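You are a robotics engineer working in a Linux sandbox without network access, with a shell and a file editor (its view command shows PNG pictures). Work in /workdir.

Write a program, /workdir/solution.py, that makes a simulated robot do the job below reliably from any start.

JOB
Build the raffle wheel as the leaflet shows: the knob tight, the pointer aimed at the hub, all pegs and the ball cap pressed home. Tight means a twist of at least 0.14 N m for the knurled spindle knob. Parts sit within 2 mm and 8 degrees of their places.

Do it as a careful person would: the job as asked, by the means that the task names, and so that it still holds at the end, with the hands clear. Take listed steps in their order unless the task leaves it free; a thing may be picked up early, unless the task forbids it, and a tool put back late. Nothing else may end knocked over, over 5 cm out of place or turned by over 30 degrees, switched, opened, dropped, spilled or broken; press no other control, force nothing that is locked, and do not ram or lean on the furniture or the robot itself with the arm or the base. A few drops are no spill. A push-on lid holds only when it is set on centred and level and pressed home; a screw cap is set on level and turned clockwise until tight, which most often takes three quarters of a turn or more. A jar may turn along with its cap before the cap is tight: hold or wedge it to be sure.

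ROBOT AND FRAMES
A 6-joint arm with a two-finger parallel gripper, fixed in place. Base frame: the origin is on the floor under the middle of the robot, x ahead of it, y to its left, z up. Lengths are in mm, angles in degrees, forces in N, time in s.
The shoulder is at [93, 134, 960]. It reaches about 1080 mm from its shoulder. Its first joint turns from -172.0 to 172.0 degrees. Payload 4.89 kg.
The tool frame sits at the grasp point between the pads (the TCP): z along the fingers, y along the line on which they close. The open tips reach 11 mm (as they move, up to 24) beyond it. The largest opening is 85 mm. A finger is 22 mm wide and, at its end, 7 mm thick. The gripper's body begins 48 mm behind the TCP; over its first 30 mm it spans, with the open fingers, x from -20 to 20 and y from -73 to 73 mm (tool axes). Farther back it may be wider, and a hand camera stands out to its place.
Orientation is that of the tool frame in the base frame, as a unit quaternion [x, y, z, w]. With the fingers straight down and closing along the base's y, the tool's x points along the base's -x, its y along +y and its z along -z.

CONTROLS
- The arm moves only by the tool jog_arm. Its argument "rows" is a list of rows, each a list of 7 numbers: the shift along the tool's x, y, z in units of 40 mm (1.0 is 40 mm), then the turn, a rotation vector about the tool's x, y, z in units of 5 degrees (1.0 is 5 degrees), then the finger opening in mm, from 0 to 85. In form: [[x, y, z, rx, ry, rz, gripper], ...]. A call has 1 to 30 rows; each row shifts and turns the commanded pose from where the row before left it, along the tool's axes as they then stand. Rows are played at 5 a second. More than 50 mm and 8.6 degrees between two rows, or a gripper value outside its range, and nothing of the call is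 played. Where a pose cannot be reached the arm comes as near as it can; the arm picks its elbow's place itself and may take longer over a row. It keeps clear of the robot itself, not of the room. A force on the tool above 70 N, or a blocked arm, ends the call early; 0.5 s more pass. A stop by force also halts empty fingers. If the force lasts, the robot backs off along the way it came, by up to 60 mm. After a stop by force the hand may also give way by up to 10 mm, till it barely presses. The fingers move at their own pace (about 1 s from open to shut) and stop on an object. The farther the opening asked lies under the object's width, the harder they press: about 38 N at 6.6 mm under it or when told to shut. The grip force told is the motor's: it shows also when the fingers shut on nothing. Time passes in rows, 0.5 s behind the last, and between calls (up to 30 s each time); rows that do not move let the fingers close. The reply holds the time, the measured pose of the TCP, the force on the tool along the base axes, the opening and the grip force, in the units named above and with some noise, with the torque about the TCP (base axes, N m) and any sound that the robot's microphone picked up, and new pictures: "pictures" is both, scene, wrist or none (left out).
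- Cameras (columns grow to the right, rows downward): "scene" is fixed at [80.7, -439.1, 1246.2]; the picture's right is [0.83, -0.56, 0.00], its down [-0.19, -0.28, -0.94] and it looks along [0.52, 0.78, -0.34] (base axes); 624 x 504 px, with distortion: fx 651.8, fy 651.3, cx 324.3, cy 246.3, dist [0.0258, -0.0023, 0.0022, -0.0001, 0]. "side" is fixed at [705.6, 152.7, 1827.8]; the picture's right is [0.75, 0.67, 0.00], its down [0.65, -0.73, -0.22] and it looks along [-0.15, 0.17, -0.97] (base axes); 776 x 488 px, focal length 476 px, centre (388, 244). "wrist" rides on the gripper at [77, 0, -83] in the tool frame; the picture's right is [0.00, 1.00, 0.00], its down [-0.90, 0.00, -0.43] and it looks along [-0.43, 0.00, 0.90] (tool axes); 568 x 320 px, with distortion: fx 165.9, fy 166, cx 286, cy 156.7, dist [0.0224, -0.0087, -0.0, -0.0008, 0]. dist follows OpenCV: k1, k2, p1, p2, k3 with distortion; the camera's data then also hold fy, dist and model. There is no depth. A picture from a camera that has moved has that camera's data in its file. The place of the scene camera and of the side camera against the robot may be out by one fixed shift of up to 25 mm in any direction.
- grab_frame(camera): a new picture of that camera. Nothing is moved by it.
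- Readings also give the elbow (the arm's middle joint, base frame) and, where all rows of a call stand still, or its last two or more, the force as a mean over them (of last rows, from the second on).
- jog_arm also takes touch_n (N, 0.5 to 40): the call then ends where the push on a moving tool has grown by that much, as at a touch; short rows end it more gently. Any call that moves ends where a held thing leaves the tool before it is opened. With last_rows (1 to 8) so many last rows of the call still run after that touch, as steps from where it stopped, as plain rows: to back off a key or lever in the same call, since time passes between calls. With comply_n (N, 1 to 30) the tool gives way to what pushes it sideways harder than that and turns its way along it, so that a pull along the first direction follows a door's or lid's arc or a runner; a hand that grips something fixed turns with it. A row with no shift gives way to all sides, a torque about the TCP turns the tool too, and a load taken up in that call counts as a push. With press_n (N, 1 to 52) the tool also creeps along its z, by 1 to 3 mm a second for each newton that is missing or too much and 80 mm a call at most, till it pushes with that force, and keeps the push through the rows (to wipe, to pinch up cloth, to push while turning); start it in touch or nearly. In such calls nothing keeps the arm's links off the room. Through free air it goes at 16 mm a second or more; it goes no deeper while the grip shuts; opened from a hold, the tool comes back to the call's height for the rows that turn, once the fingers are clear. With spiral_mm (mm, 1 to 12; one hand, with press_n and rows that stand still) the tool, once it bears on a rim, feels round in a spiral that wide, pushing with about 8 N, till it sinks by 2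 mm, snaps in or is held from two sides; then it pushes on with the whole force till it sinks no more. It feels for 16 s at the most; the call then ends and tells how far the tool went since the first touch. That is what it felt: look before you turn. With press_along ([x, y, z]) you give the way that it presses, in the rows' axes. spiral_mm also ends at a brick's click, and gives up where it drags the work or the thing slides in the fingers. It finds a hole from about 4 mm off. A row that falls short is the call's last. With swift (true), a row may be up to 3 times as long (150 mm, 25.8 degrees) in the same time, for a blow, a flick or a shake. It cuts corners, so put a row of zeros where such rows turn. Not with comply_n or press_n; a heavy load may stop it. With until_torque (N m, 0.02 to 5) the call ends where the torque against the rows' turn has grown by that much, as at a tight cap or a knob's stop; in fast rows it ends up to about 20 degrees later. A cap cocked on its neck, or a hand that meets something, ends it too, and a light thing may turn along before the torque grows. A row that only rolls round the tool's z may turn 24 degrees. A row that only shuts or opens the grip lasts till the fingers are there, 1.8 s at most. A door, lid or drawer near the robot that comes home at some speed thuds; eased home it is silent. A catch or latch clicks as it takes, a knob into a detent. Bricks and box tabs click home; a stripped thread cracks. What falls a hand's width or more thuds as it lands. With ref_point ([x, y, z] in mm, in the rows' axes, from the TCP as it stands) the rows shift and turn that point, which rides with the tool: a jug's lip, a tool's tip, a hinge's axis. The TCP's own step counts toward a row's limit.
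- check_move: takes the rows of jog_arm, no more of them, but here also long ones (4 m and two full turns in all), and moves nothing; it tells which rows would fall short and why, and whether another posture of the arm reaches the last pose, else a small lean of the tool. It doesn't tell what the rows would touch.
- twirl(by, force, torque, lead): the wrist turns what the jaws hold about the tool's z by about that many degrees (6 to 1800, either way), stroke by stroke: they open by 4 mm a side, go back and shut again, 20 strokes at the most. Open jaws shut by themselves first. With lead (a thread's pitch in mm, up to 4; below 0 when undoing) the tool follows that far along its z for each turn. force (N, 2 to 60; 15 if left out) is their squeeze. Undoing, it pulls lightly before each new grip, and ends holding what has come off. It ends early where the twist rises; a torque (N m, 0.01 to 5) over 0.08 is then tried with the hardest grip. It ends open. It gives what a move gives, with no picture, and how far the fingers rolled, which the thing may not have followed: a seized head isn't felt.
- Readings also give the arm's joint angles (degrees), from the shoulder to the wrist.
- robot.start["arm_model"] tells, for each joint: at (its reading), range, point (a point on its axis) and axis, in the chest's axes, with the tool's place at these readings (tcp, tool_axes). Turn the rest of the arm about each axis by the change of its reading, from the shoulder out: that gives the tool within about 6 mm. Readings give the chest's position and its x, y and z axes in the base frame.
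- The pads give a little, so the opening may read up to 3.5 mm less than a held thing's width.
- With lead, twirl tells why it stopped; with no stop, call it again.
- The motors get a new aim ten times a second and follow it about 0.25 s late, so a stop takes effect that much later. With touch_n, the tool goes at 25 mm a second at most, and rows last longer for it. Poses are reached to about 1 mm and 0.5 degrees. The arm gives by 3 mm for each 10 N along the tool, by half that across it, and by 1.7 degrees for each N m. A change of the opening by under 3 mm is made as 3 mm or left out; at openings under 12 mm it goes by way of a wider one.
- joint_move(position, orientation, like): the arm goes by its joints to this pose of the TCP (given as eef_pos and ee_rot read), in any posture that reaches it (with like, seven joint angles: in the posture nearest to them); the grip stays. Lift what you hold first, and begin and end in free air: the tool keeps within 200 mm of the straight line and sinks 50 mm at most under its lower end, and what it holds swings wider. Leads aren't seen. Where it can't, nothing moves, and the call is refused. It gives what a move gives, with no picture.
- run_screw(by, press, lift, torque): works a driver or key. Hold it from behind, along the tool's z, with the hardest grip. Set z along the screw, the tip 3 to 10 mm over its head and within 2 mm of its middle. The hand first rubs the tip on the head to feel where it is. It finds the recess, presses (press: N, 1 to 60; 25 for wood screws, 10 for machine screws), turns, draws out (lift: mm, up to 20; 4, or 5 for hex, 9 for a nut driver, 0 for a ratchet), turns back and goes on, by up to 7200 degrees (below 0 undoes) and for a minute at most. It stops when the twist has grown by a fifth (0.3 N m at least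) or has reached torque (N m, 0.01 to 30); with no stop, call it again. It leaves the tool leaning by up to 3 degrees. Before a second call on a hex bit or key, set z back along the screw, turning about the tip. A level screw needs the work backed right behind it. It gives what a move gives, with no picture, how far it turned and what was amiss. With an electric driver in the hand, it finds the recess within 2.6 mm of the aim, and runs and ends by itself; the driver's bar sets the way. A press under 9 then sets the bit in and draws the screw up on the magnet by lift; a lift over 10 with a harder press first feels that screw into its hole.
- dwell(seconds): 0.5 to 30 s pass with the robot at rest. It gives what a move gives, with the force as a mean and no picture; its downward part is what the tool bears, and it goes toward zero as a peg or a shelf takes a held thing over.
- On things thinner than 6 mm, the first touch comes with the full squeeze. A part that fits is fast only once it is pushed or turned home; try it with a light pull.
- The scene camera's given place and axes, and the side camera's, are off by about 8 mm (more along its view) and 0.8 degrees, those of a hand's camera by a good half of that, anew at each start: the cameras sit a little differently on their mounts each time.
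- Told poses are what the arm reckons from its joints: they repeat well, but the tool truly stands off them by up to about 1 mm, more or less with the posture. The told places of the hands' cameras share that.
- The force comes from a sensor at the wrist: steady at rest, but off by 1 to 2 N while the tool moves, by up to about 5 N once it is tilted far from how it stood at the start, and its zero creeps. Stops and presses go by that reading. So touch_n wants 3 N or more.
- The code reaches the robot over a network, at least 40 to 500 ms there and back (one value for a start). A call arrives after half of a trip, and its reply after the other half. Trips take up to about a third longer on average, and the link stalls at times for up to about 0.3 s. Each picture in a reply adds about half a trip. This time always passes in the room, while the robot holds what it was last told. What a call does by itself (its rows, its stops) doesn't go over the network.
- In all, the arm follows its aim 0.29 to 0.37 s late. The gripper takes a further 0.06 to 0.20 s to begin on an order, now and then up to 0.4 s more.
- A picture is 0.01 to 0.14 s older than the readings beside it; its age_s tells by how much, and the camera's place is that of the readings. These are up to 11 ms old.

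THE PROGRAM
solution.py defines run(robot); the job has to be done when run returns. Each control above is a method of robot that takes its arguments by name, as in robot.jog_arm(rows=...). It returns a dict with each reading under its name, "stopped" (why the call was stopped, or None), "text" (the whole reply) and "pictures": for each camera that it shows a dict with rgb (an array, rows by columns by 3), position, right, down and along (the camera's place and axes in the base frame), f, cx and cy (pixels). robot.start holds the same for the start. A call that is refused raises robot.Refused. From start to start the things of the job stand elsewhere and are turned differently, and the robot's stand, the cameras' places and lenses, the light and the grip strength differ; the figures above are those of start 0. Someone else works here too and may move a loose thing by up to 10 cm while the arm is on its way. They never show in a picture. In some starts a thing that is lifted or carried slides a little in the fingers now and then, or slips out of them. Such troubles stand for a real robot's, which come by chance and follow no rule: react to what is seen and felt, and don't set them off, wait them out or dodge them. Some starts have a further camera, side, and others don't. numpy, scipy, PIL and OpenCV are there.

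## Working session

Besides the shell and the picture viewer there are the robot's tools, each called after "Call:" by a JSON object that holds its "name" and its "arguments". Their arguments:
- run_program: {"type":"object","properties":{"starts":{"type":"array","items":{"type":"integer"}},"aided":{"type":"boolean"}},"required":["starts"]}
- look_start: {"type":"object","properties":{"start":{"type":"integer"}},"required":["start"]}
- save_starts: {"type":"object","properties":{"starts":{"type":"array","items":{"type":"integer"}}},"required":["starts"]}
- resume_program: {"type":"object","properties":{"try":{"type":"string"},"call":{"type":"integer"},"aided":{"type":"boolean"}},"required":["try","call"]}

Start 0 reads:
time_s: 0.0
eef_pos: [560.1, 15.4, 1064.0]
ee_rot: [0.0, 1.0, 0.0, 0.0]
force: [0.0, 0.0, 0.0]
ft_torque: [0.0, 0.0, 0.0]
width: 85.2
gripper_force: 0.0
joint angles: [-13.8, -0.2, 0.0, 101.9, 101.6, 90.0, -13.7]
elbow: [60.0, 7.0, 1385.0]
chest position: [0.0, -0.0, 959.8]
chest axes: [[1.0, 0.0, 0.0], [0.0, 1.0, 0.0], [0.0, 0.0, 1.0]]
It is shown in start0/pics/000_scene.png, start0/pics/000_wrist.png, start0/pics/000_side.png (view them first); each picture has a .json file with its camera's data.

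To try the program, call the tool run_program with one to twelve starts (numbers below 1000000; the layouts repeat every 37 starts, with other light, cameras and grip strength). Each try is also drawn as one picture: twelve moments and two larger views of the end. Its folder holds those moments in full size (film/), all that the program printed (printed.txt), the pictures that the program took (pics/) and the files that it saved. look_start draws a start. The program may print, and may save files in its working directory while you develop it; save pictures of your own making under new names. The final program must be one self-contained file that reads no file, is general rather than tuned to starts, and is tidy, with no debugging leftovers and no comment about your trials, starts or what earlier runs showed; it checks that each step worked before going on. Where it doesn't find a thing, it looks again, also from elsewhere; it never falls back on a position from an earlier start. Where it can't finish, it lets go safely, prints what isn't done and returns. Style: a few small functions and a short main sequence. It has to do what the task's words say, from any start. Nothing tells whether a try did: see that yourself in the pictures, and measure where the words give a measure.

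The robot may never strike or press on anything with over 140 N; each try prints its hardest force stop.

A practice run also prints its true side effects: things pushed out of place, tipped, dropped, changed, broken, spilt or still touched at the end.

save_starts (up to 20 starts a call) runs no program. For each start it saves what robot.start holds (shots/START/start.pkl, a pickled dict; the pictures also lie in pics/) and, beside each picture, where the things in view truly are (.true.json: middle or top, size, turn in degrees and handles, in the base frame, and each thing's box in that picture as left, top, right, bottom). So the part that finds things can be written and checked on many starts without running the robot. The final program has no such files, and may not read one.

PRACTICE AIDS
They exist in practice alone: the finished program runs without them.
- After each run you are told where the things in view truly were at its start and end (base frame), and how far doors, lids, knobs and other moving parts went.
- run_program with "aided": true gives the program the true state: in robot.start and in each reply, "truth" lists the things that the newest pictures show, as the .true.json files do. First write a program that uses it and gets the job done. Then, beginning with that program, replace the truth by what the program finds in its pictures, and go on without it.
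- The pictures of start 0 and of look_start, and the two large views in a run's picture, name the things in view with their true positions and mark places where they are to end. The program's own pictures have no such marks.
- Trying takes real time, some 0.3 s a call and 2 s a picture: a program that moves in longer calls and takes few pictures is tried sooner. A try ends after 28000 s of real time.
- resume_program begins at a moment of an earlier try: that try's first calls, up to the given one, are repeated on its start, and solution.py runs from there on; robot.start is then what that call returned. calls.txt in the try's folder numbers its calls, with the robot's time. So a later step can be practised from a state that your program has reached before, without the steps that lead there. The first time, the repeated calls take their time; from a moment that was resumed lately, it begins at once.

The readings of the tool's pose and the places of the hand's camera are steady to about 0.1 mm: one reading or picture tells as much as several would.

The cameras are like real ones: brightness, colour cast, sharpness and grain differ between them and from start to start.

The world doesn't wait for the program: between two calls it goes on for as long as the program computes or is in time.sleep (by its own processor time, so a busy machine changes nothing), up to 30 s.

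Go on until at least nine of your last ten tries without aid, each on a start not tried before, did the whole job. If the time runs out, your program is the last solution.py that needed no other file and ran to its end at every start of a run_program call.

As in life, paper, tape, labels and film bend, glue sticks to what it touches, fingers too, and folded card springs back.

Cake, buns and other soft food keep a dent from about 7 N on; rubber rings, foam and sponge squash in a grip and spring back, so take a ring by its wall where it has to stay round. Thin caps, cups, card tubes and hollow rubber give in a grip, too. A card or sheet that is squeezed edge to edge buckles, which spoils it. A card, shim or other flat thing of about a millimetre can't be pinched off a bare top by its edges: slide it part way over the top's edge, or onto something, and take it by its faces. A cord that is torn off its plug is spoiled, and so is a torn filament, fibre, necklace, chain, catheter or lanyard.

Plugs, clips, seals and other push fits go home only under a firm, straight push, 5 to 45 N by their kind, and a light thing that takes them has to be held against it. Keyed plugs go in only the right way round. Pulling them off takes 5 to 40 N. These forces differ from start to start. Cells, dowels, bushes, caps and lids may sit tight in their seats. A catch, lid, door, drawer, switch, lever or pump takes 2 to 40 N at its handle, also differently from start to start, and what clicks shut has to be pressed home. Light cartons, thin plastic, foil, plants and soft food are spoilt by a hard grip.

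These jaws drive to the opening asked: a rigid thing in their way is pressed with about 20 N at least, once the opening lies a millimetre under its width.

```bash
cd /workdir; ls -laR . | head -50; cat start0/pics/*.json; nproc; free -g
```

```text
.:
total 16
drwxr-xr-x  4 agent agent 4096 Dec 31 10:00 .
drwxr-xr-x 22 root  root  4096 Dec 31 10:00 ..
drwxr-xr-x  2 agent agent 4096 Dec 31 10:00 pics
drwxr-xr-x  3 agent agent 4096 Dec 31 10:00 start0

./pics:
total 8
drwxr-xr-x 2 agent agent 4096 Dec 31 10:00 .
drwxr-xr-x 4 agent agent 4096 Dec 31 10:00 ..

./start0:
total 12
drwxr-xr-x 3 agent agent 4096 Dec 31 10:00 .
drwxr-xr-x 4 agent agent 4096 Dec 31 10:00 ..
drwxr-xr-x 2 agent agent 4096 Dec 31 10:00 pics

./start0/pics:
total 1304
drwxr-xr-x 2 agent agent   4096 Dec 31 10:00 .
drwxr-xr-x 3 agent agent   4096 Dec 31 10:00 ..
-rw-r--r-- 1 agent agent    275 Jan  1  1970 000_scene.json
-rw-r--r-- 1 agent agent 414311 Jan  1  1970 000_scene.png
-rw-r--r-- 1 agent agent    195 Jan  1  1970 000_side.json
-rw-r--r-- 1 agent agent 608994 Jan  1  1970 000_side.png
-rw-r--r-- 1 agent agent    270 Jan  1  1970 000_wrist.json
-rw-r--r-- 1 agent agent 283100 Jan  1  1970 000_wrist.png
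{"position": [80.7, -439.1, 1246.2], "right": [0.8317, -0.5552, 0.0], "down": [-0.1886, -0.2825, -0.9405], "along": [0.5222, 0.7823, -0.3397], "f": 651.8, "cx": 324.3, "cy": 246.3, "fy": 651.3, "dist": [0.0258, -0.0023, 0.0022, -0.0001, 0], "model": "radial", "age_s": 0.094}{"position": [705.6, 152.7, 1827.8], "right": [0.7463, 0.6656, 0.0], "down": [0.6489, -0.7275, -0.2228], "along": [-0.1483, 0.1663, -0.9749], "f": 476.4, "cx": 388.0, "cy": 244.0, "age_s": 0.098}{"position": [483.4, 16.5, 1146.4], "right": [-0.0009, 1.0, -0.002], "down": [0.9026, 0.0016, 0.4304], "along": [0.4304, -0.0015, -0.9026], "f": 165.9, "cx": 286.0, "cy": 156.7, "fy": 166.0, "dist": [0.0224, -0.0087, -0.0, -0.0008, 0], "model": "radial", "age_s": 0.025}2
               total        used        free      shared  buff/cache   available
Mem:               3           0           3           0           0           3
Swap:              0           0           0
```

View /workdir/start0/pics/000_scene.png

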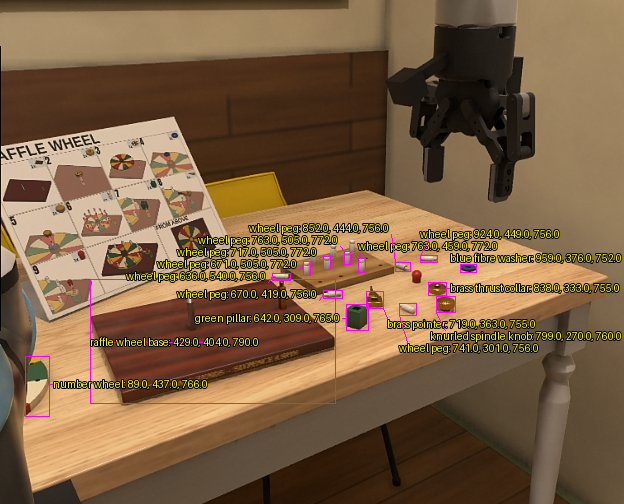

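View /workdir/start0/pics/000_wrist.png

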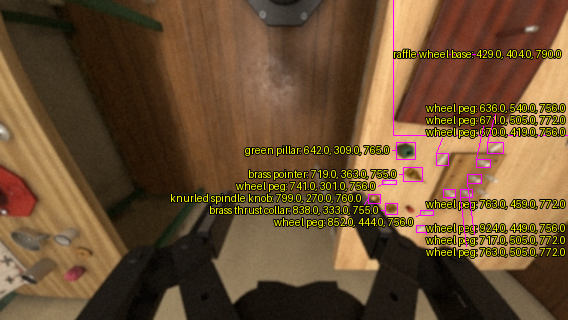

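View /workdir/start0/pics/000_side.png

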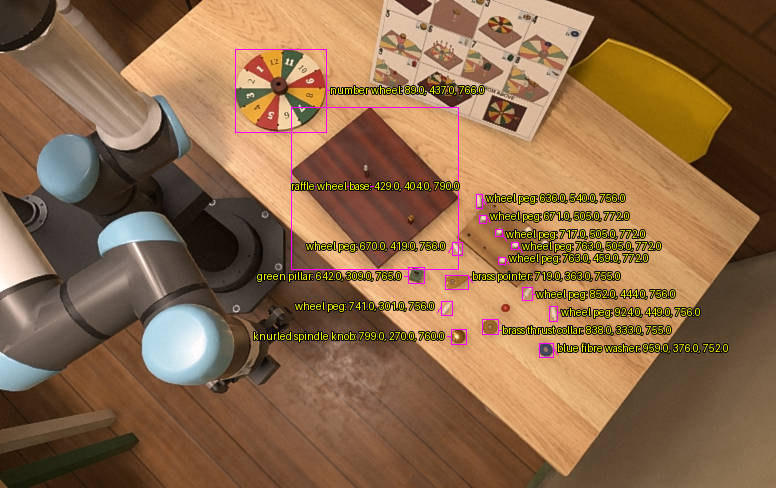

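Call:
{"name": "save_starts", "arguments": {"starts": [0,1,2,3,4,5,6,7,8,9,10,11,12,13,14,15,16,17,18,19]}}

```text
shots/0: start.pkl, pics/000_scene.true.json, pics/000_wrist.true.json, pics/000_side.true.json
shots/1: start.pkl, pics/000_scene.true.json, pics/000_wrist.true.json, pics/000_side.true.json
shots/2: start.pkl, pics/000_scene.true.json, pics/000_wrist.true.json, pics/000_side.true.json
shots/3: start.pkl, pics/000_scene.true.json, pics/000_wrist.true.json, pics/000_side.true.json
shots/4: start.pkl, pics/000_scene.true.json, pics/000_wrist.true.json, pics/000_side.true.json
shots/5: start.pkl, pics/000_scene.true.json, pics/000_wrist.true.json, pics/000_side.true.json
shots/6: start.pkl, pics/000_scene.true.json, pics/000_wrist.true.json, pics/000_side.true.json
shots/7: start.pkl, pics/000_scene.true.json, pics/000_wrist.true.json, pics/000_side.true.json
shots/8: start.pkl, pics/000_scene.true.json, pics/000_wrist.true.json, pics/000_side.true.json
shots/9: start.pkl, pics/000_scene.true.json, pics/000_wrist.true.json, pics/000_side.true.json
shots/10: start.pkl, pics/000_scene.true.json, pics/000_wrist.true.json, pics/000_side.true.json
shots/11: start.pkl, pics/000_scene.true.json, pics/000_wrist.true.json, pics/000_side.true.json
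shots/12: start.pkl, pics/000_scene.true.json, pics/000_wrist.true.json, pics/000_side.true.json
shots/13: start.pkl, pics/000_scene.true.json, pics/000_wrist.true.json, pics/000_side.true.json
shots/14: start.pkl, pics/000_scene.true.json, pics/000_wrist.true.json, pics/000_side.true.json
shots/15: start.pkl, pics/000_scene.true.json, pics/000_wrist.true.json, pics/000_side.true.json
shots/16: start.pkl, pics/000_scene.true.json, pics/000_wrist.true.json, pics/000_side.true.json
shots/17: start.pkl, pics/000_scene.true.json, pics/000_wrist.true.json, pics/000_side.true.json
shots/18: start.pkl, pics/000_scene.true.json, pics/000_wrist.true.json, pics/000_side.true.json
shots/19: start.pkl, pics/000_scene.true.json, pics/000_wrist.true.json, pics/000_side.true.json
```

Call:
{"name": "save_starts", "arguments": {"starts": [20,21,22,23,24,25,26,27,28,29,30,31,32,33,34,35,36,37,38,39]}}

```text
shots/20: start.pkl, pics/000_scene.true.json, pics/000_wrist.true.json, pics/000_side.true.json
shots/21: start.pkl, pics/000_scene.true.json, pics/000_wrist.true.json, pics/000_side.true.json
shots/22: start.pkl, pics/000_scene.true.json, pics/000_wrist.true.json, pics/000_side.true.json
shots/23: start.pkl, pics/000_scene.true.json, pics/000_wrist.true.json, pics/000_side.true.json
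shots/24: start.pkl, pics/000_scene.true.json, pics/000_wrist.true.json, pics/000_side.true.json
shots/25: start.pkl, pics/000_scene.true.json, pics/000_wrist.true.json, pics/000_side.true.json
shots/26: start.pkl, pics/000_scene.true.json, pics/000_wrist.true.json, pics/000_side.true.json
shots/27: start.pkl, pics/000_scene.true.json, pics/000_wrist.true.json, pics/000_side.true.json
shots/28: start.pkl, pics/000_scene.true.json, pics/000_wrist.true.json, pics/000_side.true.json
shots/29: start.pkl, pics/000_scene.true.json, pics/000_wrist.true.json, pics/000_side.true.json
shots/30: start.pkl, pics/000_scene.true.json, pics/000_wrist.true.json, pics/000_side.true.json
shots/31: start.pkl, pics/000_scene.true.json, pics/000_wrist.true.json, pics/000_side.true.json
shots/32: start.pkl, pics/000_scene.true.json, pics/000_wrist.true.json, pics/000_side.true.json
shots/33: start.pkl, pics/000_scene.true.json, pics/000_wrist.true.json, pics/000_side.true.json
shots/34: start.pkl, pics/000_scene.true.json, pics/000_wrist.true.json, pics/000_side.true.json
shots/35: start.pkl, pics/000_scene.true.json, pics/000_wrist.true.json, pics/000_side.true.json
shots/36: start.pkl, pics/000_scene.true.json, pics/000_wrist.true.json, pics/000_side.true.json
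shots/37: start.pkl, pics/000_scene.true.json, pics/000_wrist.true.json, pics/000_side.true.json
shots/38: start.pkl, pics/000_scene.true.json, pics/000_wrist.true.json, pics/000_side.true.json
shots/39: start.pkl, pics/000_scene.true.json, pics/000_wrist.true.json, pics/000_side.true.json
```

```bash
cd /workdir; ls -la shots/0 shots/0/pics; cat shots/0/pics/000_side.true.json; python3 -c "
import pickle
d=pickle.load(open('shots/0/start.pkl','rb'))
for k,v in d.items():
    if k=='pictures':
        for c,p in v.items(): print(c,{a:(b if a!='rgb' else b.shape) for a,b in p.items()})
    else: print(k,v)
"; python3 -c "
import cv2,scipy,numpy,sys; print(cv2.__version__,scipy.__version__,numpy.__version__,sys.version)"; pip list 2>/dev/null; which gcc g++ cc
```

```text
shots/0:
total 2580
drwxr-xr-x  3 agent agent    4096 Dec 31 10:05 .
drwxr-xr-x 42 agent agent    4096 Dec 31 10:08 ..
drwxr-xr-x  2 agent agent    4096 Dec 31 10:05 pics
-rw-r--r--  1 agent agent 2628080 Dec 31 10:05 start.pkl

shots/0/pics:
total 1292
drwxr-xr-x 2 agent agent   4096 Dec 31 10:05 .
drwxr-xr-x 3 agent agent   4096 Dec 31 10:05 ..
-rw-r--r-- 1 agent agent    275 Jan  1  1970 000_scene.json
-rw-r--r-- 1 agent agent 406881 Jan  1  1970 000_scene.png
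-rw-r--r-- 1 agent agent   2757 Jan  1  1970 000_scene.true.json
-rw-r--r-- 1 agent agent    195 Jan  1  1970 000_side.json
-rw-r--r-- 1 agent agent 603958 Jan  1  1970 000_side.png
-rw-r--r-- 1 agent agent   2759 Jan  1  1970 000_side.true.json
-rw-r--r-- 1 agent agent    270 Jan  1  1970 000_wrist.json
-rw-r--r-- 1 agent agent 272595 Jan  1  1970 000_wrist.png
-rw-r--r-- 1 agent agent   2702 Jan  1  1970 000_wrist.true.json
{"time_s": 0.0, "things": [{"name": "raffle wheel base", "centre": [429.0, 404.0, 790.0], "size": [310.0, 250.0, 80.0], "yaw": -6.0, "tilt": 0, "foot_top_z": [750.0, 830.0], "box": [291, 107, 458, 269]}, {"name": "brass thrust collar", "centre": [838.0, 333.0, 755.0], "size": [32.0, 32.0, 10.0], "yaw": 17.0, "tilt": 0, "foot_top_z": [750.0, 760.0], "box": [482, 319, 498, 334]}, {"name": "number wheel", "centre": [89.0, 437.0, 766.0], "size": [220.0, 220.0, 32.0], "yaw": 177.0, "tilt": 0, "foot_top_z": [750.0, 782.0], "box": [235, 49, 326, 132]}, {"name": "blue fibre washer", "centre": [959.0, 376.0, 752.0], "size": [30.0, 30.0, 5.0], "yaw": 106.0, "tilt": 0, "foot_top_z": [750.0, 755.0], "box": [539, 343, 553, 357]}, {"name": "green pillar", "centre": [642.0, 309.0, 765.0], "size": [26.0, 26.0, 30.0], "yaw": -67.0, "tilt": 0, "foot_top_z": [750.0, 780.0], "box": [408, 267, 424, 283]}, {"name": "brass pointer", "centre": [719.0, 363.0, 755.0], "size": [49.0, 26.0, 10.0], "yaw": -122.0, "tilt": 0, "foot_top_z": [750.0, 760.0], "box": [445, 275, 468, 289]}, {"name": "knurled spindle knob", "centre": [799.0, 270.0, 760.0], "size": [30.0, 30.0, 20.0], "yaw": 173.0, "tilt": 0, "foot_top_z": [750.0, 770.0], "box": [451, 329, 466, 344]}, {"name": "wheel peg", "centre": [670.0, 419.0, 756.0], "size": [12.0, 12.0, 33.0], "yaw": 161.0, "tilt": 90, "foot_top_z":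 [750.0, 762.0], "box": [452, 242, 462, 255]}, {"name": "wheel peg", "centre": [741.0, 301.0, 756.0], "size": [12.0, 12.0, 33.0], "yaw": 95.0, "tilt": 90, "foot_top_z": [750.0, 762.0], "box": [441, 301, 452, 315]}, {"name": "wheel peg", "centre": [763.0, 459.0, 772.0], "size": [12.0, 12.0, 33.0], "yaw": 0.0, "tilt": 0, "foot_top_z": [756.0, 789.0], "box": [498, 257, 505, 264]}, {"name": "wheel peg", "centre": [924.0, 449.0, 756.0], "size": [12.0, 12.0, 33.0], "yaw": -37.0, "tilt": 90, "foot_top_z": [750.0, 762.0], "box": [549, 306, 557, 321]}, {"name": "wheel peg", "centre": [671.0, 505.0, 772.0], "size": [12.0, 12.0, 33.0], "yaw": 0.0, "tilt": 0, "foot_top_z": [756.0, 789.0], "box": [479, 215, 486, 223]}, {"name": "wheel peg", "centre": [717.0, 505.0, 772.0], "size": [12.0, 12.0, 33.0], "yaw": 0.0, "tilt": 0, "foot_top_z": [756.0, 789.0], "box": [495, 229, 502, 236]}, {"name": "wheel peg", "centre": [763.0, 505.0, 772.0], "size": [12.0, 12.0, 33.0], "yaw": 0.0, "tilt": 0, "foot_top_z": [756.0, 789.0], "box": [511, 242, 518, 249]}, {"name": "wheel peg", "centre": [852.0, 444.0, 756.0], "size": [12.0, 12.0, 33.0], "yaw": -84.0, "tilt": 90, "foot_top_z": [750.0, 762.0], "box": [522, 287, 532, 300]}, {"name": "wheel peg", "centre": [636.0, 540.0, 756.0], "size": [12.0, 12.0, 33.0], "yaw": -136.0, "tilt": 90, "foot_top_z": [750.0, 762.0], "box": [476, 194, 482, 208]}]}stopped None
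text time_s: 0.0
eef_pos: [560.1, 15.4, 1064.0]
ee_rot: [0.0, 1.0, 0.0, 0.0]
force: [0.0, 0.0, 0.0]
ft_torque: [0.0, 0.0, 0.0]
width: 85.2
gripper_force: 0.0
joint angles: [-13.8, -0.2, 0.0, 101.9, 101.6, 90.0, -13.7]
elbow: [60.0, 7.0, 1385.0]
chest position: [0.0, -0.0, 959.8]
chest axes: [[1.0, 0.0, 0.0], [0.0, 1.0, 0.0], [0.0, 0.0, 1.0]]
time_s 0.0
eef_pos [560.1, 15.4, 1064.0]
ee_rot [0.0, 1.0, 0.0, 0.0]
force [0.0, 0.0, 0.0]
ft_torque [0.0, 0.0, 0.0]
width 85.2
gripper_force 0.0
joint angles [-13.8, -0.2, 0.0, 101.9, 101.6, 90.0, -13.7]
elbow [60.0, 7.0, 1385.0]
chest position [0.0, -0.0, 959.8]
chest axes [[1.0, 0.0, 0.0], [0.0, 1.0, 0.0], [0.0, 0.0, 1.0]]
scene {'position': array([  80.7, -439.1, 1246.2]), 'right': array([ 0.8317, -0.5552,  0.    ]), 'down': array([-0.1886, -0.2825, -0.9405]), 'along': array([ 0.5222,  0.7823, -0.3397]), 'f': 651.8, 'cx': 324.3, 'cy': 246.3, 'fy': 651.3, 'dist': array([ 0.0258, -0.0023,  0.0022, -0.0001,  0.    ]), 'model': 'radial', 'age_s': 0.094, 'rgb': (504, 624, 3)}
wrist {'position': array([ 483.4,   16.5, 1146.4]), 'right': array([-9.e-04,  1.e+00, -2.e-03]), 'down': array([0.9026, 0.0016, 0.4304]), 'along': array([ 0.4304, -0.0015, -0.9026]), 'f': 165.9, 'cx': 286.0, 'cy': 156.7, 'fy': 166.0, 'dist': array([ 0.0224, -0.0087, -0.    , -0.0008,  0.    ]), 'model': 'radial', 'age_s': 0.025, 'rgb': (320, 568, 3)}
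side {'position': array([ 705.6,  152.7, 1827.8]), 'right': array([0.7463, 0.6656, 0.    ]), 'down': array([ 0.6489, -0.7275, -0.2228]), 'along': array([-0.1483,  0.1663, -0.9749]), 'f': 476.4, 'cx': 388.0, 'cy': 244.0, 'age_s': 0.098, 'rgb': (488, 776, 3)}
arm_model {'at': [-13.76, -0.23, 0.0, 101.87, 101.61, 90.0, -13.74], 'range': [[-170.0, 170.0], [-95.0, 112.0], [0.0, 0.0], [2.0, 164.0], [-66.0, 273.0], [-170.0, 170.0], [-175.0, 175.0]], 'point': [[60.0, 0.0, 0.0], [92.8, 134.0, 0.0], [92.8, 134.0, 0.0], [60.0, 7.2, 425.0], [432.9, -84.1, 345.9], [463.1, 39.2, 345.9], [560.2, 15.4, 245.9]], 'axis': [[0.0, 0.0, 1.0], [0.2379, 0.9713, 0.0], [0.0, 0.0, 0.0], [0.2379, 0.9713, 0.0], [-0.2379, -0.9713, 0.0], [-0.9713, 0.2379, 0.0004], [-0.0004, 0.0002, -1.0]], 'slides': [False, False, False, False, False, False, False], 'tcp': [560.2, 15.5, 103.8], 'tool_axes': [[-1.0, 0.0004, 0.0004], [0.0004, 1.0, 0.0002], [-0.0004, 0.0002, -1.0]]}
4.12.0 1.16.1 2.3.5 3.13.15 (main, Aug  5 2026, 12:25:43) [GCC 15.3.0]which: no gcc in (/usr/local/sbin:/usr/local/bin:/usr/sbin:/usr/bin:/sbin:/bin)
which: no g++ in (/usr/local/sbin:/usr/local/bin:/usr/sbin:/usr/bin:/sbin:/bin)
which: no cc in (/usr/local/sbin:/usr/local/bin:/usr/sbin:/usr/bin:/sbin:/bin)
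```

```bash
cd /workdir; mkdir -p dev; cat > dev/summ.py <<'E'
import pickle,json,numpy as np,glob
for s in range(40):
    d=pickle.load(open(f'shots/{s}/start.pkl','rb'))
    th={}
    for f in glob.glob(f'shots/{s}/pics/*.true.json'):
        for t in json.load(open(f))['things']:
            th[(t['name'],tuple(t['centre']))]=t
    print('==',s,d['eef_pos'],d['ee_rot'],d['chest position'],d['joint angles'],list(d['pictures']), d['pictures']['scene']['position'])
    pegs=[t for t in th.values() if t['name']=='wheel peg']
    print('   pegs',len(pegs),'standing',sum(t['tilt']<10 for t in pegs))
    for t in th.values():
        if t['name']!='wheel peg': print('   ',t['name'],t['centre'],t['size'],t['yaw'],t['tilt'],t['foot_top_z'], {k:v for k,v in t.items() if k not in('name','centre','size','yaw','tilt','foot_top_z','box')})
E
python3 dev/summ.py | head -150
```

```text
== 0 [560.1, 15.4, 1064.0] [0.0, 1.0, 0.0, 0.0] [0.0, -0.0, 959.8] [-13.8, -0.2, 0.0, 101.9, 101.6, 90.0, -13.7] ['scene', 'wrist', 'side'] [  80.7 -439.1 1246.2]
   pegs 9 standing 4
    raffle wheel base [429.0, 404.0, 790.0] [310.0, 250.0, 80.0] -6.0 0 [750.0, 830.0] {}
    brass thrust collar [838.0, 333.0, 755.0] [32.0, 32.0, 10.0] 17.0 0 [750.0, 760.0] {}
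    number wheel [89.0, 437.0, 766.0] [220.0, 220.0, 32.0] 177.0 0 [750.0, 782.0] {}
    blue fibre washer [959.0, 376.0, 752.0] [30.0, 30.0, 5.0] 106.0 0 [750.0, 755.0] {}
    green pillar [642.0, 309.0, 765.0] [26.0, 26.0, 30.0] -67.0 0 [750.0, 780.0] {}
    brass pointer [719.0, 363.0, 755.0] [49.0, 26.0, 10.0] -122.0 0 [750.0, 760.0] {}
    knurled spindle knob [799.0, 270.0, 760.0] [30.0, 30.0, 20.0] 173.0 0 [750.0, 770.0] {}
== 1 [215.8, 504.8, 1055.2] [0.001, 1.0, 0.0, 0.0] [0.1, -0.1, 960.0] [58.2, 3.9, 0.0, 98.9, 102.8, 90.0, 58.2] ['scene', 'wrist', 'side'] [1049.1 -301.7 1144.1]
   pegs 9 standing 5
    raffle wheel base [450.0, 440.0, 790.0] [310.0, 250.0, 80.0] 0.0 0 [750.0, 830.0] {}
    brass thrust collar [837.0, 312.0, 755.0] [32.0, 32.0, 10.0] -158.0 0 [750.0, 760.0] {}
    number wheel [54.0, 427.0, 766.0] [220.0, 220.0, 32.0] -103.0 0 [750.0, 782.0] {}
    blue fibre washer [542.0, 253.0, 752.0] [30.0, 30.0, 5.0] 122.0 0 [750.0, 755.0] {}
    green pillar [676.0, 369.0, 765.0] [26.0, 26.0, 30.0] 86.0 0 [750.0, 780.0] {}
    brass pointer [703.0, 304.0, 755.0] [49.0, 26.0, 10.0] -81.0 0 [750.0, 760.0] {}
    knurled spindle knob [818.0, 391.0, 760.0] [30.0, 30.0, 20.0] 61.0 0 [750.0, 770.0] {}
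== 2 [545.2, 129.9, 1003.6] [0.0, 1.0, 0.0, 0.0] [0.0, -0.1, 960.0] [-0.5, 2.4, 0.0, 108.4, 110.8, 90.0, -0.5] ['scene', 'wrist', 'side'] [-495.4  658.3 1217.3]
   pegs 9 standing 5
    raffle wheel base [429.0, 423.0, 790.0] [310.0, 250.0, 80.0] -4.0 0 [750.0, 830.0] {}
    brass thrust collar [749.0, 239.0, 755.0] [32.0, 32.0, 10.0] 33.0 0 [750.0, 760.0] {}
    number wheel [36.0, 395.0, 766.0] [220.0, 220.0, 32.0] 55.0 0 [750.0, 782.0] {}
    blue fibre washer [655.0, 299.0, 752.0] [30.0, 30.0, 5.0] -65.0 0 [750.0, 755.0] {}
    green pillar [736.0, 312.0, 765.0] [26.0, 26.0, 30.0] -105.0 0 [750.0, 780.0] {}
    brass pointer [794.0, 310.0, 755.0] [49.0, 26.0, 10.0] 26.0 0 [750.0, 760.0] {}
    knurled spindle knob [644.0, 382.0, 760.0] [30.0, 30.0, 20.0] 30.0 0 [750.0, 770.0] {}
== 3 [127.7, -488.1, 1058.2] [0.0, 1.0, 0.0, 0.0] [0.2, -0.2, 960.1] [-97.9, -1.2, 0.0, 103.7, 102.5, 90.0, -97.9] ['scene', 'wrist', 'side'] [1409.1 -240.5 1232.4]
   pegs 9 standing 6
    raffle wheel base [600.0, -490.0, 790.0] [310.0, 250.0, 80.0] 180.0 0 [750.0, 830.0] {}
    brass thrust collar [455.0, -300.0, 755.0] [32.0, 32.0, 10.0] 136.0 0 [750.0, 760.0] {}
    number wheel [900.0, -418.0, 766.0] [220.0, 220.0, 32.0] 171.0 0 [750.0, 782.0] {}
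    blue fibre washer [597.0, -289.0, 752.0] [30.0, 30.0, 5.0] -162.0 0 [750.0, 755.0] {}
    green pillar [713.0, -329.0, 765.0] [26.0, 26.0, 30.0] 0.0 0 [750.0, 780.0] {}
    brass pointer [344.0, -324.0, 755.0] [49.0, 26.0, 10.0] -35.0 0 [750.0, 760.0] {}
    knurled spindle knob [266.0, -350.0, 760.0] [30.0, 30.0, 20.0] -137.0 0 [750.0, 770.0] {}
== 4 [440.0, 214.9, 1086.0] [-0.001, 1.0, -0.001, 0.0] [0.0, 0.1, 959.9] [11.7, -9.9, 0.0, 107.4, 97.5, 90.1, 11.5] ['scene', 'wrist', 'side'] [1104.1  949.9 1179.7]
   pegs 9 standing 3
    raffle wheel base [343.0, 361.0, 790.0] [310.0, 250.0, 80.0] -177.0 0 [750.0, 830.0] {}
    brass thrust collar [777.0, 259.0, 755.0] [32.0, 32.0, 10.0] -90.0 0 [750.0, 760.0] {}
    number wheel [10.0, 425.0, 766.0] [220.0, 220.0, 32.0] -6.0 0 [750.0, 782.0] {}
    blue fibre washer [733.0, 344.0, 752.0] [30.0, 30.0, 5.0] -72.0 0 [750.0, 755.0] {}
    green pillar [560.0, 270.0, 765.0] [26.0, 26.0, 30.0] -45.0 0 [750.0, 780.0] {}
    brass pointer [642.0, 309.0, 755.0] [49.0, 26.0, 10.0] 167.0 0 [750.0, 760.0] {}
    knurled spindle knob [699.0, 252.0, 760.0] [30.0, 30.0, 20.0] 43.0 0 [750.0, 770.0] {}
== 5 [538.5, -24.8, 1020.5] [0.0, 1.0, -0.001, 0.001] [0.0, -0.0, 959.9] [-19.2, -1.7, 0.0, 109.9, 108.2, 90.0, -19.2] ['scene', 'wrist', 'side'] [1310.3  247.9 1102.6]
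   pegs 9 standing 7
    raffle wheel base [600.0, -474.0, 790.0] [310.0, 250.0, 80.0] 179.0 0 [750.0, 830.0] {}
    brass thrust collar [293.0, -343.0, 755.0] [32.0, 32.0, 10.0] -145.0 0 [750.0, 760.0] {}
    number wheel [939.0, -431.0, 766.0] [220.0, 220.0, 32.0] -161.0 0 [750.0, 782.0] {}
    blue fibre washer [210.0, -317.0, 752.0] [30.0, 30.0, 5.0] -121.0 0 [750.0, 755.0] {}
    green pillar [553.0, -299.0, 765.0] [26.0, 26.0, 30.0] 39.0 0 [750.0, 780.0] {}
    brass pointer [365.0, -406.0, 755.0] [49.0, 26.0, 10.0] -164.0 0 [750.0, 760.0] {}
    knurled spindle knob [204.0, -409.0, 760.0] [30.0, 30.0, 20.0] 179.0 0 [750.0, 770.0] {}
== 6 [238.8, 562.4, 1066.4] [0.002, 1.0, 0.001, 0.0] [-0.1, -0.1, 959.7] [59.3, 12.0, 0.0, 88.0, 100.0, 90.0, 59.5] ['scene', 'wrist', 'side'] [1269.9 -109.5 1288.6]
   pegs 9 standing 6
    raffle wheel base [500.0, 440.0, 790.0] [310.0, 250.0, 80.0] 0.0 0 [750.0, 830.0] {}
    brass thrust collar [703.0, 327.0, 755.0] [32.0, 32.0, 10.0] -125.0 0 [750.0, 760.0] {}
    number wheel [161.0, 395.0, 766.0] [220.0, 220.0, 32.0] 21.0 0 [750.0, 782.0] {}
    blue fibre washer [949.0, 370.0, 752.0] [30.0, 30.0, 5.0] -36.0 0 [750.0, 755.0] {}
    green pillar [600.0, 271.0, 765.0] [26.0, 26.0, 30.0] 44.0 0 [750.0, 780.0] {}
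    brass pointer [743.0, 383.0, 755.0] [49.0, 26.0, 10.0] -177.0 0 [750.0, 760.0] {}
    knurled spindle knob [772.0, 289.0, 760.0] [30.0, 30.0, 20.0] -23.0 0 [750.0, 770.0] {}
== 7 [110.3, 508.3, 992.2] [0.001, 1.0, 0.0, 0.0] [-0.0, -0.2, 960.1] [69.2, 4.1, 0.0, 108.3, 112.4, 90.0, 69.2] ['scene', 'wrist', 'side'] [-720.5  836.3 1372.4]
   pegs 9 standing 4
    raffle wheel base [400.0, 440.0, 790.0] [310.0, 250.0, 80.0] 0.0 0 [750.0, 830.0] {}
    brass thrust collar [686.0, 352.0, 755.0] [32.0, 32.0, 10.0] 76.0 0 [750.0, 760.0] {}
    number wheel [97.0, 398.0, 766.0] [220.0, 220.0, 32.0] 9.0 0 [750.0, 782.0] {}
    blue fibre washer [433.0, 240.0, 752.0] [30.0, 30.0, 5.0] -167.0 0 [750.0, 755.0] {}
    green pillar [830.0, 426.0, 765.0] [26.0, 26.0, 30.0] -180.0 0 [750.0, 780.0] {}
    brass pointer [616.0, 354.0, 755.0] [49.0, 26.0, 10.0] 25.0 0 [750.0, 760.0] {}
    knurled spindle knob [629.0, 276.0, 760.0] [30.0, 30.0, 20.0] 66.0 0 [750.0, 770.0] {}
== 8 [537.0, 159.3, 1004.8] [0.0, 1.0, 0.002, 0.0] [0.0, 0.1, 960.0] [2.9, 2.4, 0.0, 108.1, 110.5, 89.8, 2.9] ['scene', 'wrist', 'side'] [1184.1  828.7 1138.8]
   pegs 9 standing 6
    raffle wheel base [388.0, 371.0, 790.0] [310.0, 250.0, 80.0] 98.0 0 [750.0, 830.0] {}
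    brass thrust collar [803.0, 397.0, 755.0] [32.0, 32.0, 10.0] 153.0 0 [750.0, 760.0] {}
    number wheel [82.0, 386.0, 766.0] [220.0, 220.0, 32.0] -95.0 0 [750.0, 782.0] {}
    blue fibre washer [612.0, 399.0, 752.0] [30.0, 30.0, 5.0] -96.0 0 [750.0, 755.0] {}
    green pillar [821.0, 474.0, 765.0] [26.0, 26.0, 30.0] 155.0 0 [750.0, 780.0] {}
    brass pointer [714.0, 347.0, 755.0] [49.0, 26.0, 10.0] -19.0 0 [750.0, 760.0] {}
    knurled spindle knob [709.0, 257.0, 760.0] [30.0, 30.0, 20.0] -132.0 0 [750.0, 770.0] {}
== 9 [158.3, 513.8, 1022.4] [0.0, 1.0, -0.001, -0.004] [0.0, 0.2, 960.1] [64.2, 4.4, 0.0, 103.2, 107.3, 89.6, 64.2] ['scene', 'wrist', 'side'] [1211.1 -101.9 1274.6]
   pegs 9 standing 4
    raffle wheel base [450.0, 490.0, 790.0] [310.0, 250.0, 80.0] 0.0 0 [750.0, 830.0] {}
    brass thrust collar [790.0, 387.0, 755.0] [32.0, 32.0, 10.0] 116.0 0 [750.0, 760.0] {}
    number wheel [111.0, 457.0, 766.0] [220.0, 220.0, 32.0] 13.0 0 [750.0, 782.0] {}
    blue fibre washer [876.0, 545.0, 752.0] [30.0, 30.0, 5.0] 80.0 0 [750.0, 755.0] {}
    green pillar [726.0, 394.0, 765.0] [26.0, 26.0, 30.0] 19.0 0 [750.0, 780.0] {}
    brass pointer [702.0, 332.0, 755.0] [49.0, 26.0, 10.0] -166.0 0 [750.0, 760.0] {}
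    knurled spindle knob [777.0, 293.0, 760.0] [30.0, 30.0, 20.0] 116.0 0 [750.0, 770.0] {}
== 10 [102.7, 550.7, 1069.5] [-0.001, 1.0, 0.0, 0.0] [-0.0, 0.1, 960.1] [71.6, 6.8, 0.0, 93.6, 100.4, 90.0, 71.5] ['scene', 'wrist', 'side'] [1201.2  887.9 1075.4]
   pegs 9 standing 4
    raffle wheel base [379.0, 485.0, 790.0] [310.0, 250.0, 80.0] -1.0 0 [750.0, 830.0] {}
    brass thrust collar [598.0, 383.0, 755.0] [32.0, 32.0, 10.0] -89.0 0 [750.0, 760.0] {}
    number wheel [69.0, 450.0, 766.0] [220.0, 220.0, 32.0] -11.0 0 [750.0, 782.0] {}
    blue fibre washer [850.0, 572.0, 752.0] [30.0, 30.0, 5.0] -2.0 0 [750.0, 755.0] {}
    green pillar [441.0, 325.0, 765.0] [26.0, 26.0, 30.0] -151.0 0 [750.0, 780.0] {}
    brass pointer [721.0, 368.0, 755.0] [49.0, 26.0, 10.0] 12.0 0 [750.0, 760.0] {}
    knurled spindle knob [795.0, 387.0, 760.0] [30.0, 30.0, 20.0] -129.0 0 [750.0, 770.0] {}
== 11 [597.9, -100.0, 1038.8] [0.0, 1.0, -0.001, 0.0] [-0.1, 0.1, 959.9] [-24.7, 7.0, 0.0, 97.9, 104.9, 90.1, -24.7] ['scene', 'wrist', 'side'] [1238.4 -301.1 1218.7]
   pegs 9 standing 5
    raffle wheel base [506.0, 435.0, 790.0] [310.0, 250.0, 80.0] -1.0 0 [750.0, 830.0] {}
    brass thrust collar [615.0, 242.0, 755.0] [32.0, 32.0, 10.0] 4.0 0 [750.0, 760.0] {}
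    number wheel [163.0, 407.0, 766.0] [220.0, 220.0, 32.0] -58.0 0 [750.0, 782.0] {}
    blue fibre washer [554.0, 257.0, 752.0] [30.0, 30.0, 5.0] -66.0 0 [750.0, 755.0] {}
    green pillar [697.0, 408.0, 765.0] [26.0, 26.0, 30.0] 15.0 0 [750.0, 780.0] {}
    brass pointer [868.0, 389.0, 755.0] [49.0, 26.0, 10.0] 122.0 0 [750.0, 760.0] {}
    knurled spindle knob [854.0, 246.0, 760.0] [30.0, 30.0, 20.0] -61.0 0 [750.0, 770.0] {}
== 12 [474.1, 273.7, 1017.1] [0.0, 1.0, 0.0, 0.0] [0.0, 0.2, 960.0] [17.8, 0.9, 0.0, 107.8, 108.8, 90.0, 17.8] ['scene', 'wrist', 'side'] [-424.1  124.6 1250.5]
   pegs 9 standing 3
    raffle wheel base [450.0, 490.0, 790.0] [310.0, 250.0, 80.0] 0.0 0 [750.0, 830.0] {}
    brass thrust collar [696.0, 315.0, 755.0] [32.0, 32.0, 10.0] -49.0 0 [750.0, 760.0] {}
    number wheel [86.0, 451.0, 766.0] [220.0, 220.0, 32.0] 4.0 0 [750.0, 782.0] {}
    blue fibre washer [878.0, 427.0, 752.0] [30.0, 30.0, 5.0] -122.0 0 [750.0, 755.0] {}
    green pillar [481.0, 302.0, 765.0] [26.0, 26.0, 30.0] 23.0 0 [750.0, 780.0] {}
    brass pointer [730.0, 425.0, 755.0] [49.0, 26.0, 10.0] 32.0 0 [750.0, 760.0] {}
    knurled spindle knob [841.0, 319.0, 760.0] [30.0, 30.0, 20.0] -108.0 0 [750.0, 770.0] {}
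== 13 [593.0, 111.5, 1099.9] [0.0, 1.0, 0.0, 0.0] [-0.1, -0.0, 959.9] [-2.4, 5.1, 0.0, 91.0, 96.1, 90.0, -2.4] ['scene', 'wrist', 'side'] [  -5.1 -380.6 1223.5]
   pegs 9 standing 5
    raffle wheel base [453.0, 432.0, 790.0] [310.0, 250.0, 80.0] -1.0 0 [750.0, 830.0] {}
    brass thrust collar [720.0, 303.0, 755.0] [32.0, 32.0, 10.0] 0.0 0 [750.0, 760.0] {}
    number wheel [100.0, 429.0, 766.0] [220.0, 220.0, 32.0] 3.0 0 [750.0, 782.0] {}
    blue fibre washer [524.0, 249.0, 752.0] [30.0, 30.0, 5.0] -33.0 0 [750.0, 755.0] {}
    green pillar [676.0, 253.0, 765.0] [26.0, 26.0, 30.0] 135.0 0 [750.0, 780.0] {}
    brass pointer [716.0, 364.0, 755.0] [49.0, 26.0, 10.0] 20.0 0 [750.0, 760.0] {}
    knurled spindle knob [840.0, 275.0, 760.0] [30.0, 30.0, 20.0] -83.0 0 [750.0, 770.0] {}
== 14 [350.7, 336.1, 1035.8] [0.001, 1.0, 0.0, 0.0] [0.0, 0.1, 959.9] [31.6, -7.3, 0.0, 112.7, 105.4, 90.0, 31.7] ['scene', 'wrist', 'side'] [1168.8 -189.8 1235.3]
   pegs 9 standing 5
    raffle wheel base [400.0, 440.0, 790.0] [310.0, 250.0, 80.0] 0.0 0 [750.0, 830.0] {}
    brass thrust collar [622.0, 257.0, 755.0] [32.0, 32.0, 10.0] -150.0 0 [750.0, 760.0] {}
    number wheel [84.0, 383.0, 766.0] [220.0, 220.0, 32.0] 15.0 0 [750.0, 782.0] {}
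    blue fibre washer [882.0, 521.0, 752.0] [30.0, 30.0, 5.0] 10.0 0 [750.0, 755.0] {}
    green pillar [552.0, 265.0, 765.0] [26.0, 26.0, 30.0] -140.0 0 [750.0, 780.0] {}
    brass pointer [770.0, 361.0, 755.0] [49.0, 26.0, 10.0] 10.0 0 [750.0, 760.0] {}
    knurled spindle knob [663.0, 349.0, 760.0] [30.0, 30.0, 20.0] -131.0 0 [750.0, 770.0] {}
== 15 [289.1, 540.2, 1004.4] [0.0, 1.0, -0.001, 0.0] [0.0, 0.0, 959.9] [53.8, 13.7, 0.0, 95.1, 108.7, 90.0, 53.8] ['scene', 'wrist', 'side'] [ 612.2 -552.1 1084.1]
   pegs 9 standing 3
    raffle wheel base [458.0, 439.0, 790.0] [310.0, 250.0, 80.0] -43.0 0 [750.0, 830.0] {}
    brass thrust collar [708.0, 1.0, 755.0] [32.0, 32.0, 10.0] 145.0 0 [750.0, 760.0] {}
    number wheel [204.0, 652.0, 766.0] [220.0, 220.0, 32.0] -132.0 0 [750.0, 782.0] {}
    blue fibre washer [406.0, 218.0, 752.0] [30.0, 30.0, 5.0] 9.0 0 [750.0, 755.0] {}
    green pillar [696.0, 69.0, 765.0] [26.0, 26.0, 30.0] -62.0 0 [750.0, 780.0] {}
    brass pointer [647.0, 159.0, 755.0] [49.0, 26.0, 10.0] -45.0 0 [750.0, 760.0] {}
    knurled spindle knob [604.0, 118.0, 760.0] [30.0, 30.0, 20.0] -82.0 0 [750.0, 770.0] {}
== 16 [548.5, -278.0, 1066.4] [0.0, 1.0, 0.0, 0.0] [-0.0, -0.1, 960.2] [-43.4, 8.2, 0.0, 92.4, 100.6, 90.0, -43.5] ['scene', 'wrist', 'side'] [-225.6  654.4 1145.9]
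   pegs 9 standing 5
    raffle wheel base [559.0, 205.0, 790.0] [310.0, 250.0, 80.0] -45.0 0 [750.0, 830.0] {}
    brass thrust collar [539.0, -26.0, 755.0] [32.0, 32.0, 10.0] -112.0 0 [750.0, 760.0] {}
    number wheel [292.0, 416.0, 766.0] [220.0, 220.0, 32.0] -35.0 0 [750.0, 782.0] {}
    blue fibre washer [680.0, -173.0, 752.0] [30.0, 30.0, 5.0] 25.0 0 [750.0, 755.0] {}Traceback (most recent call last):
  File "/workdir/dev/summ.py", line 12, in <module>
    if t['name']!='wheel peg': print('   ',t['name'],t['centre'],t['size'],t['yaw'],t['tilt'],t['foot_top_z'], {k:v for k,v in t.items() if k not in('name','centre','size','yaw','tilt','foot_top_z','box')})
                               ~~~~~^^^^^^^^^^^^^^^^^^^^^^^^^^^^^^^^^^^^^^^^^^^^^^^^^^^^^^^^^^^^^^^^^^^^^^^^^^^^^^^^^^^^^^^^^^^^^^^^^^^^^^^^^^^^^^^^^^^^^^^^^^^^^^^^^^^^^^^^^^^^^^^^^^^^^^^^^^^^^^^^^^^^^^^^^^
BrokenPipeError: [Errno 32] Broken pipe
```

```bash
cd /workdir; cat > dev/mont.py <<'E'
import cv2,sys,numpy as np
def mont(files,cols,out,scale=1,labels=None):
    ims=[cv2.imread(f) if isinstance(f,str) else f for f in files]
    h=max(i.shape[0] for i in ims);w=max(i.shape[1] for i in ims)
    rows=(len(ims)+cols-1)//cols
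    M=np.zeros((rows*h,cols*w,3),np.uint8)
    for k,i in enumerate(ims):
        i=i.copy()
        if labels: cv2.putText(i,str(labels[k]),(4,18),0,0.6,(0,255,0),2)
        M[k//cols*h:k//cols*h+i.shape[0],k%cols*w:k%cols*w+i.shape[1]]=i
    if scale!=1: M=cv2.resize(M,None,fx=scale,fy=scale,interpolation=cv2.INTER_AREA if scale<1 else cv2.INTER_CUBIC)
    cv2.imwrite(out,M)
if __name__=='__main__':
    mont(sys.argv[4:],int(sys.argv[2]),sys.argv[1],float(sys.argv[3]),[f.split('/')[-1] for f in sys.argv[4:]])
E
python3 - <<'E'
import sys; sys.path.insert(0,'dev')
from mont import mont
mont([f'shots/{s}/pics/000_side.png' for s in range(1,10)],3,'dev/m1.png',0.8,list(range(1,10)))
mont([f'shots/{s}/pics/000_scene.png' for s in range(1,10)],3,'dev/m2.png',0.8,list(range(1,10)))
E
```

```text
(no output)
```

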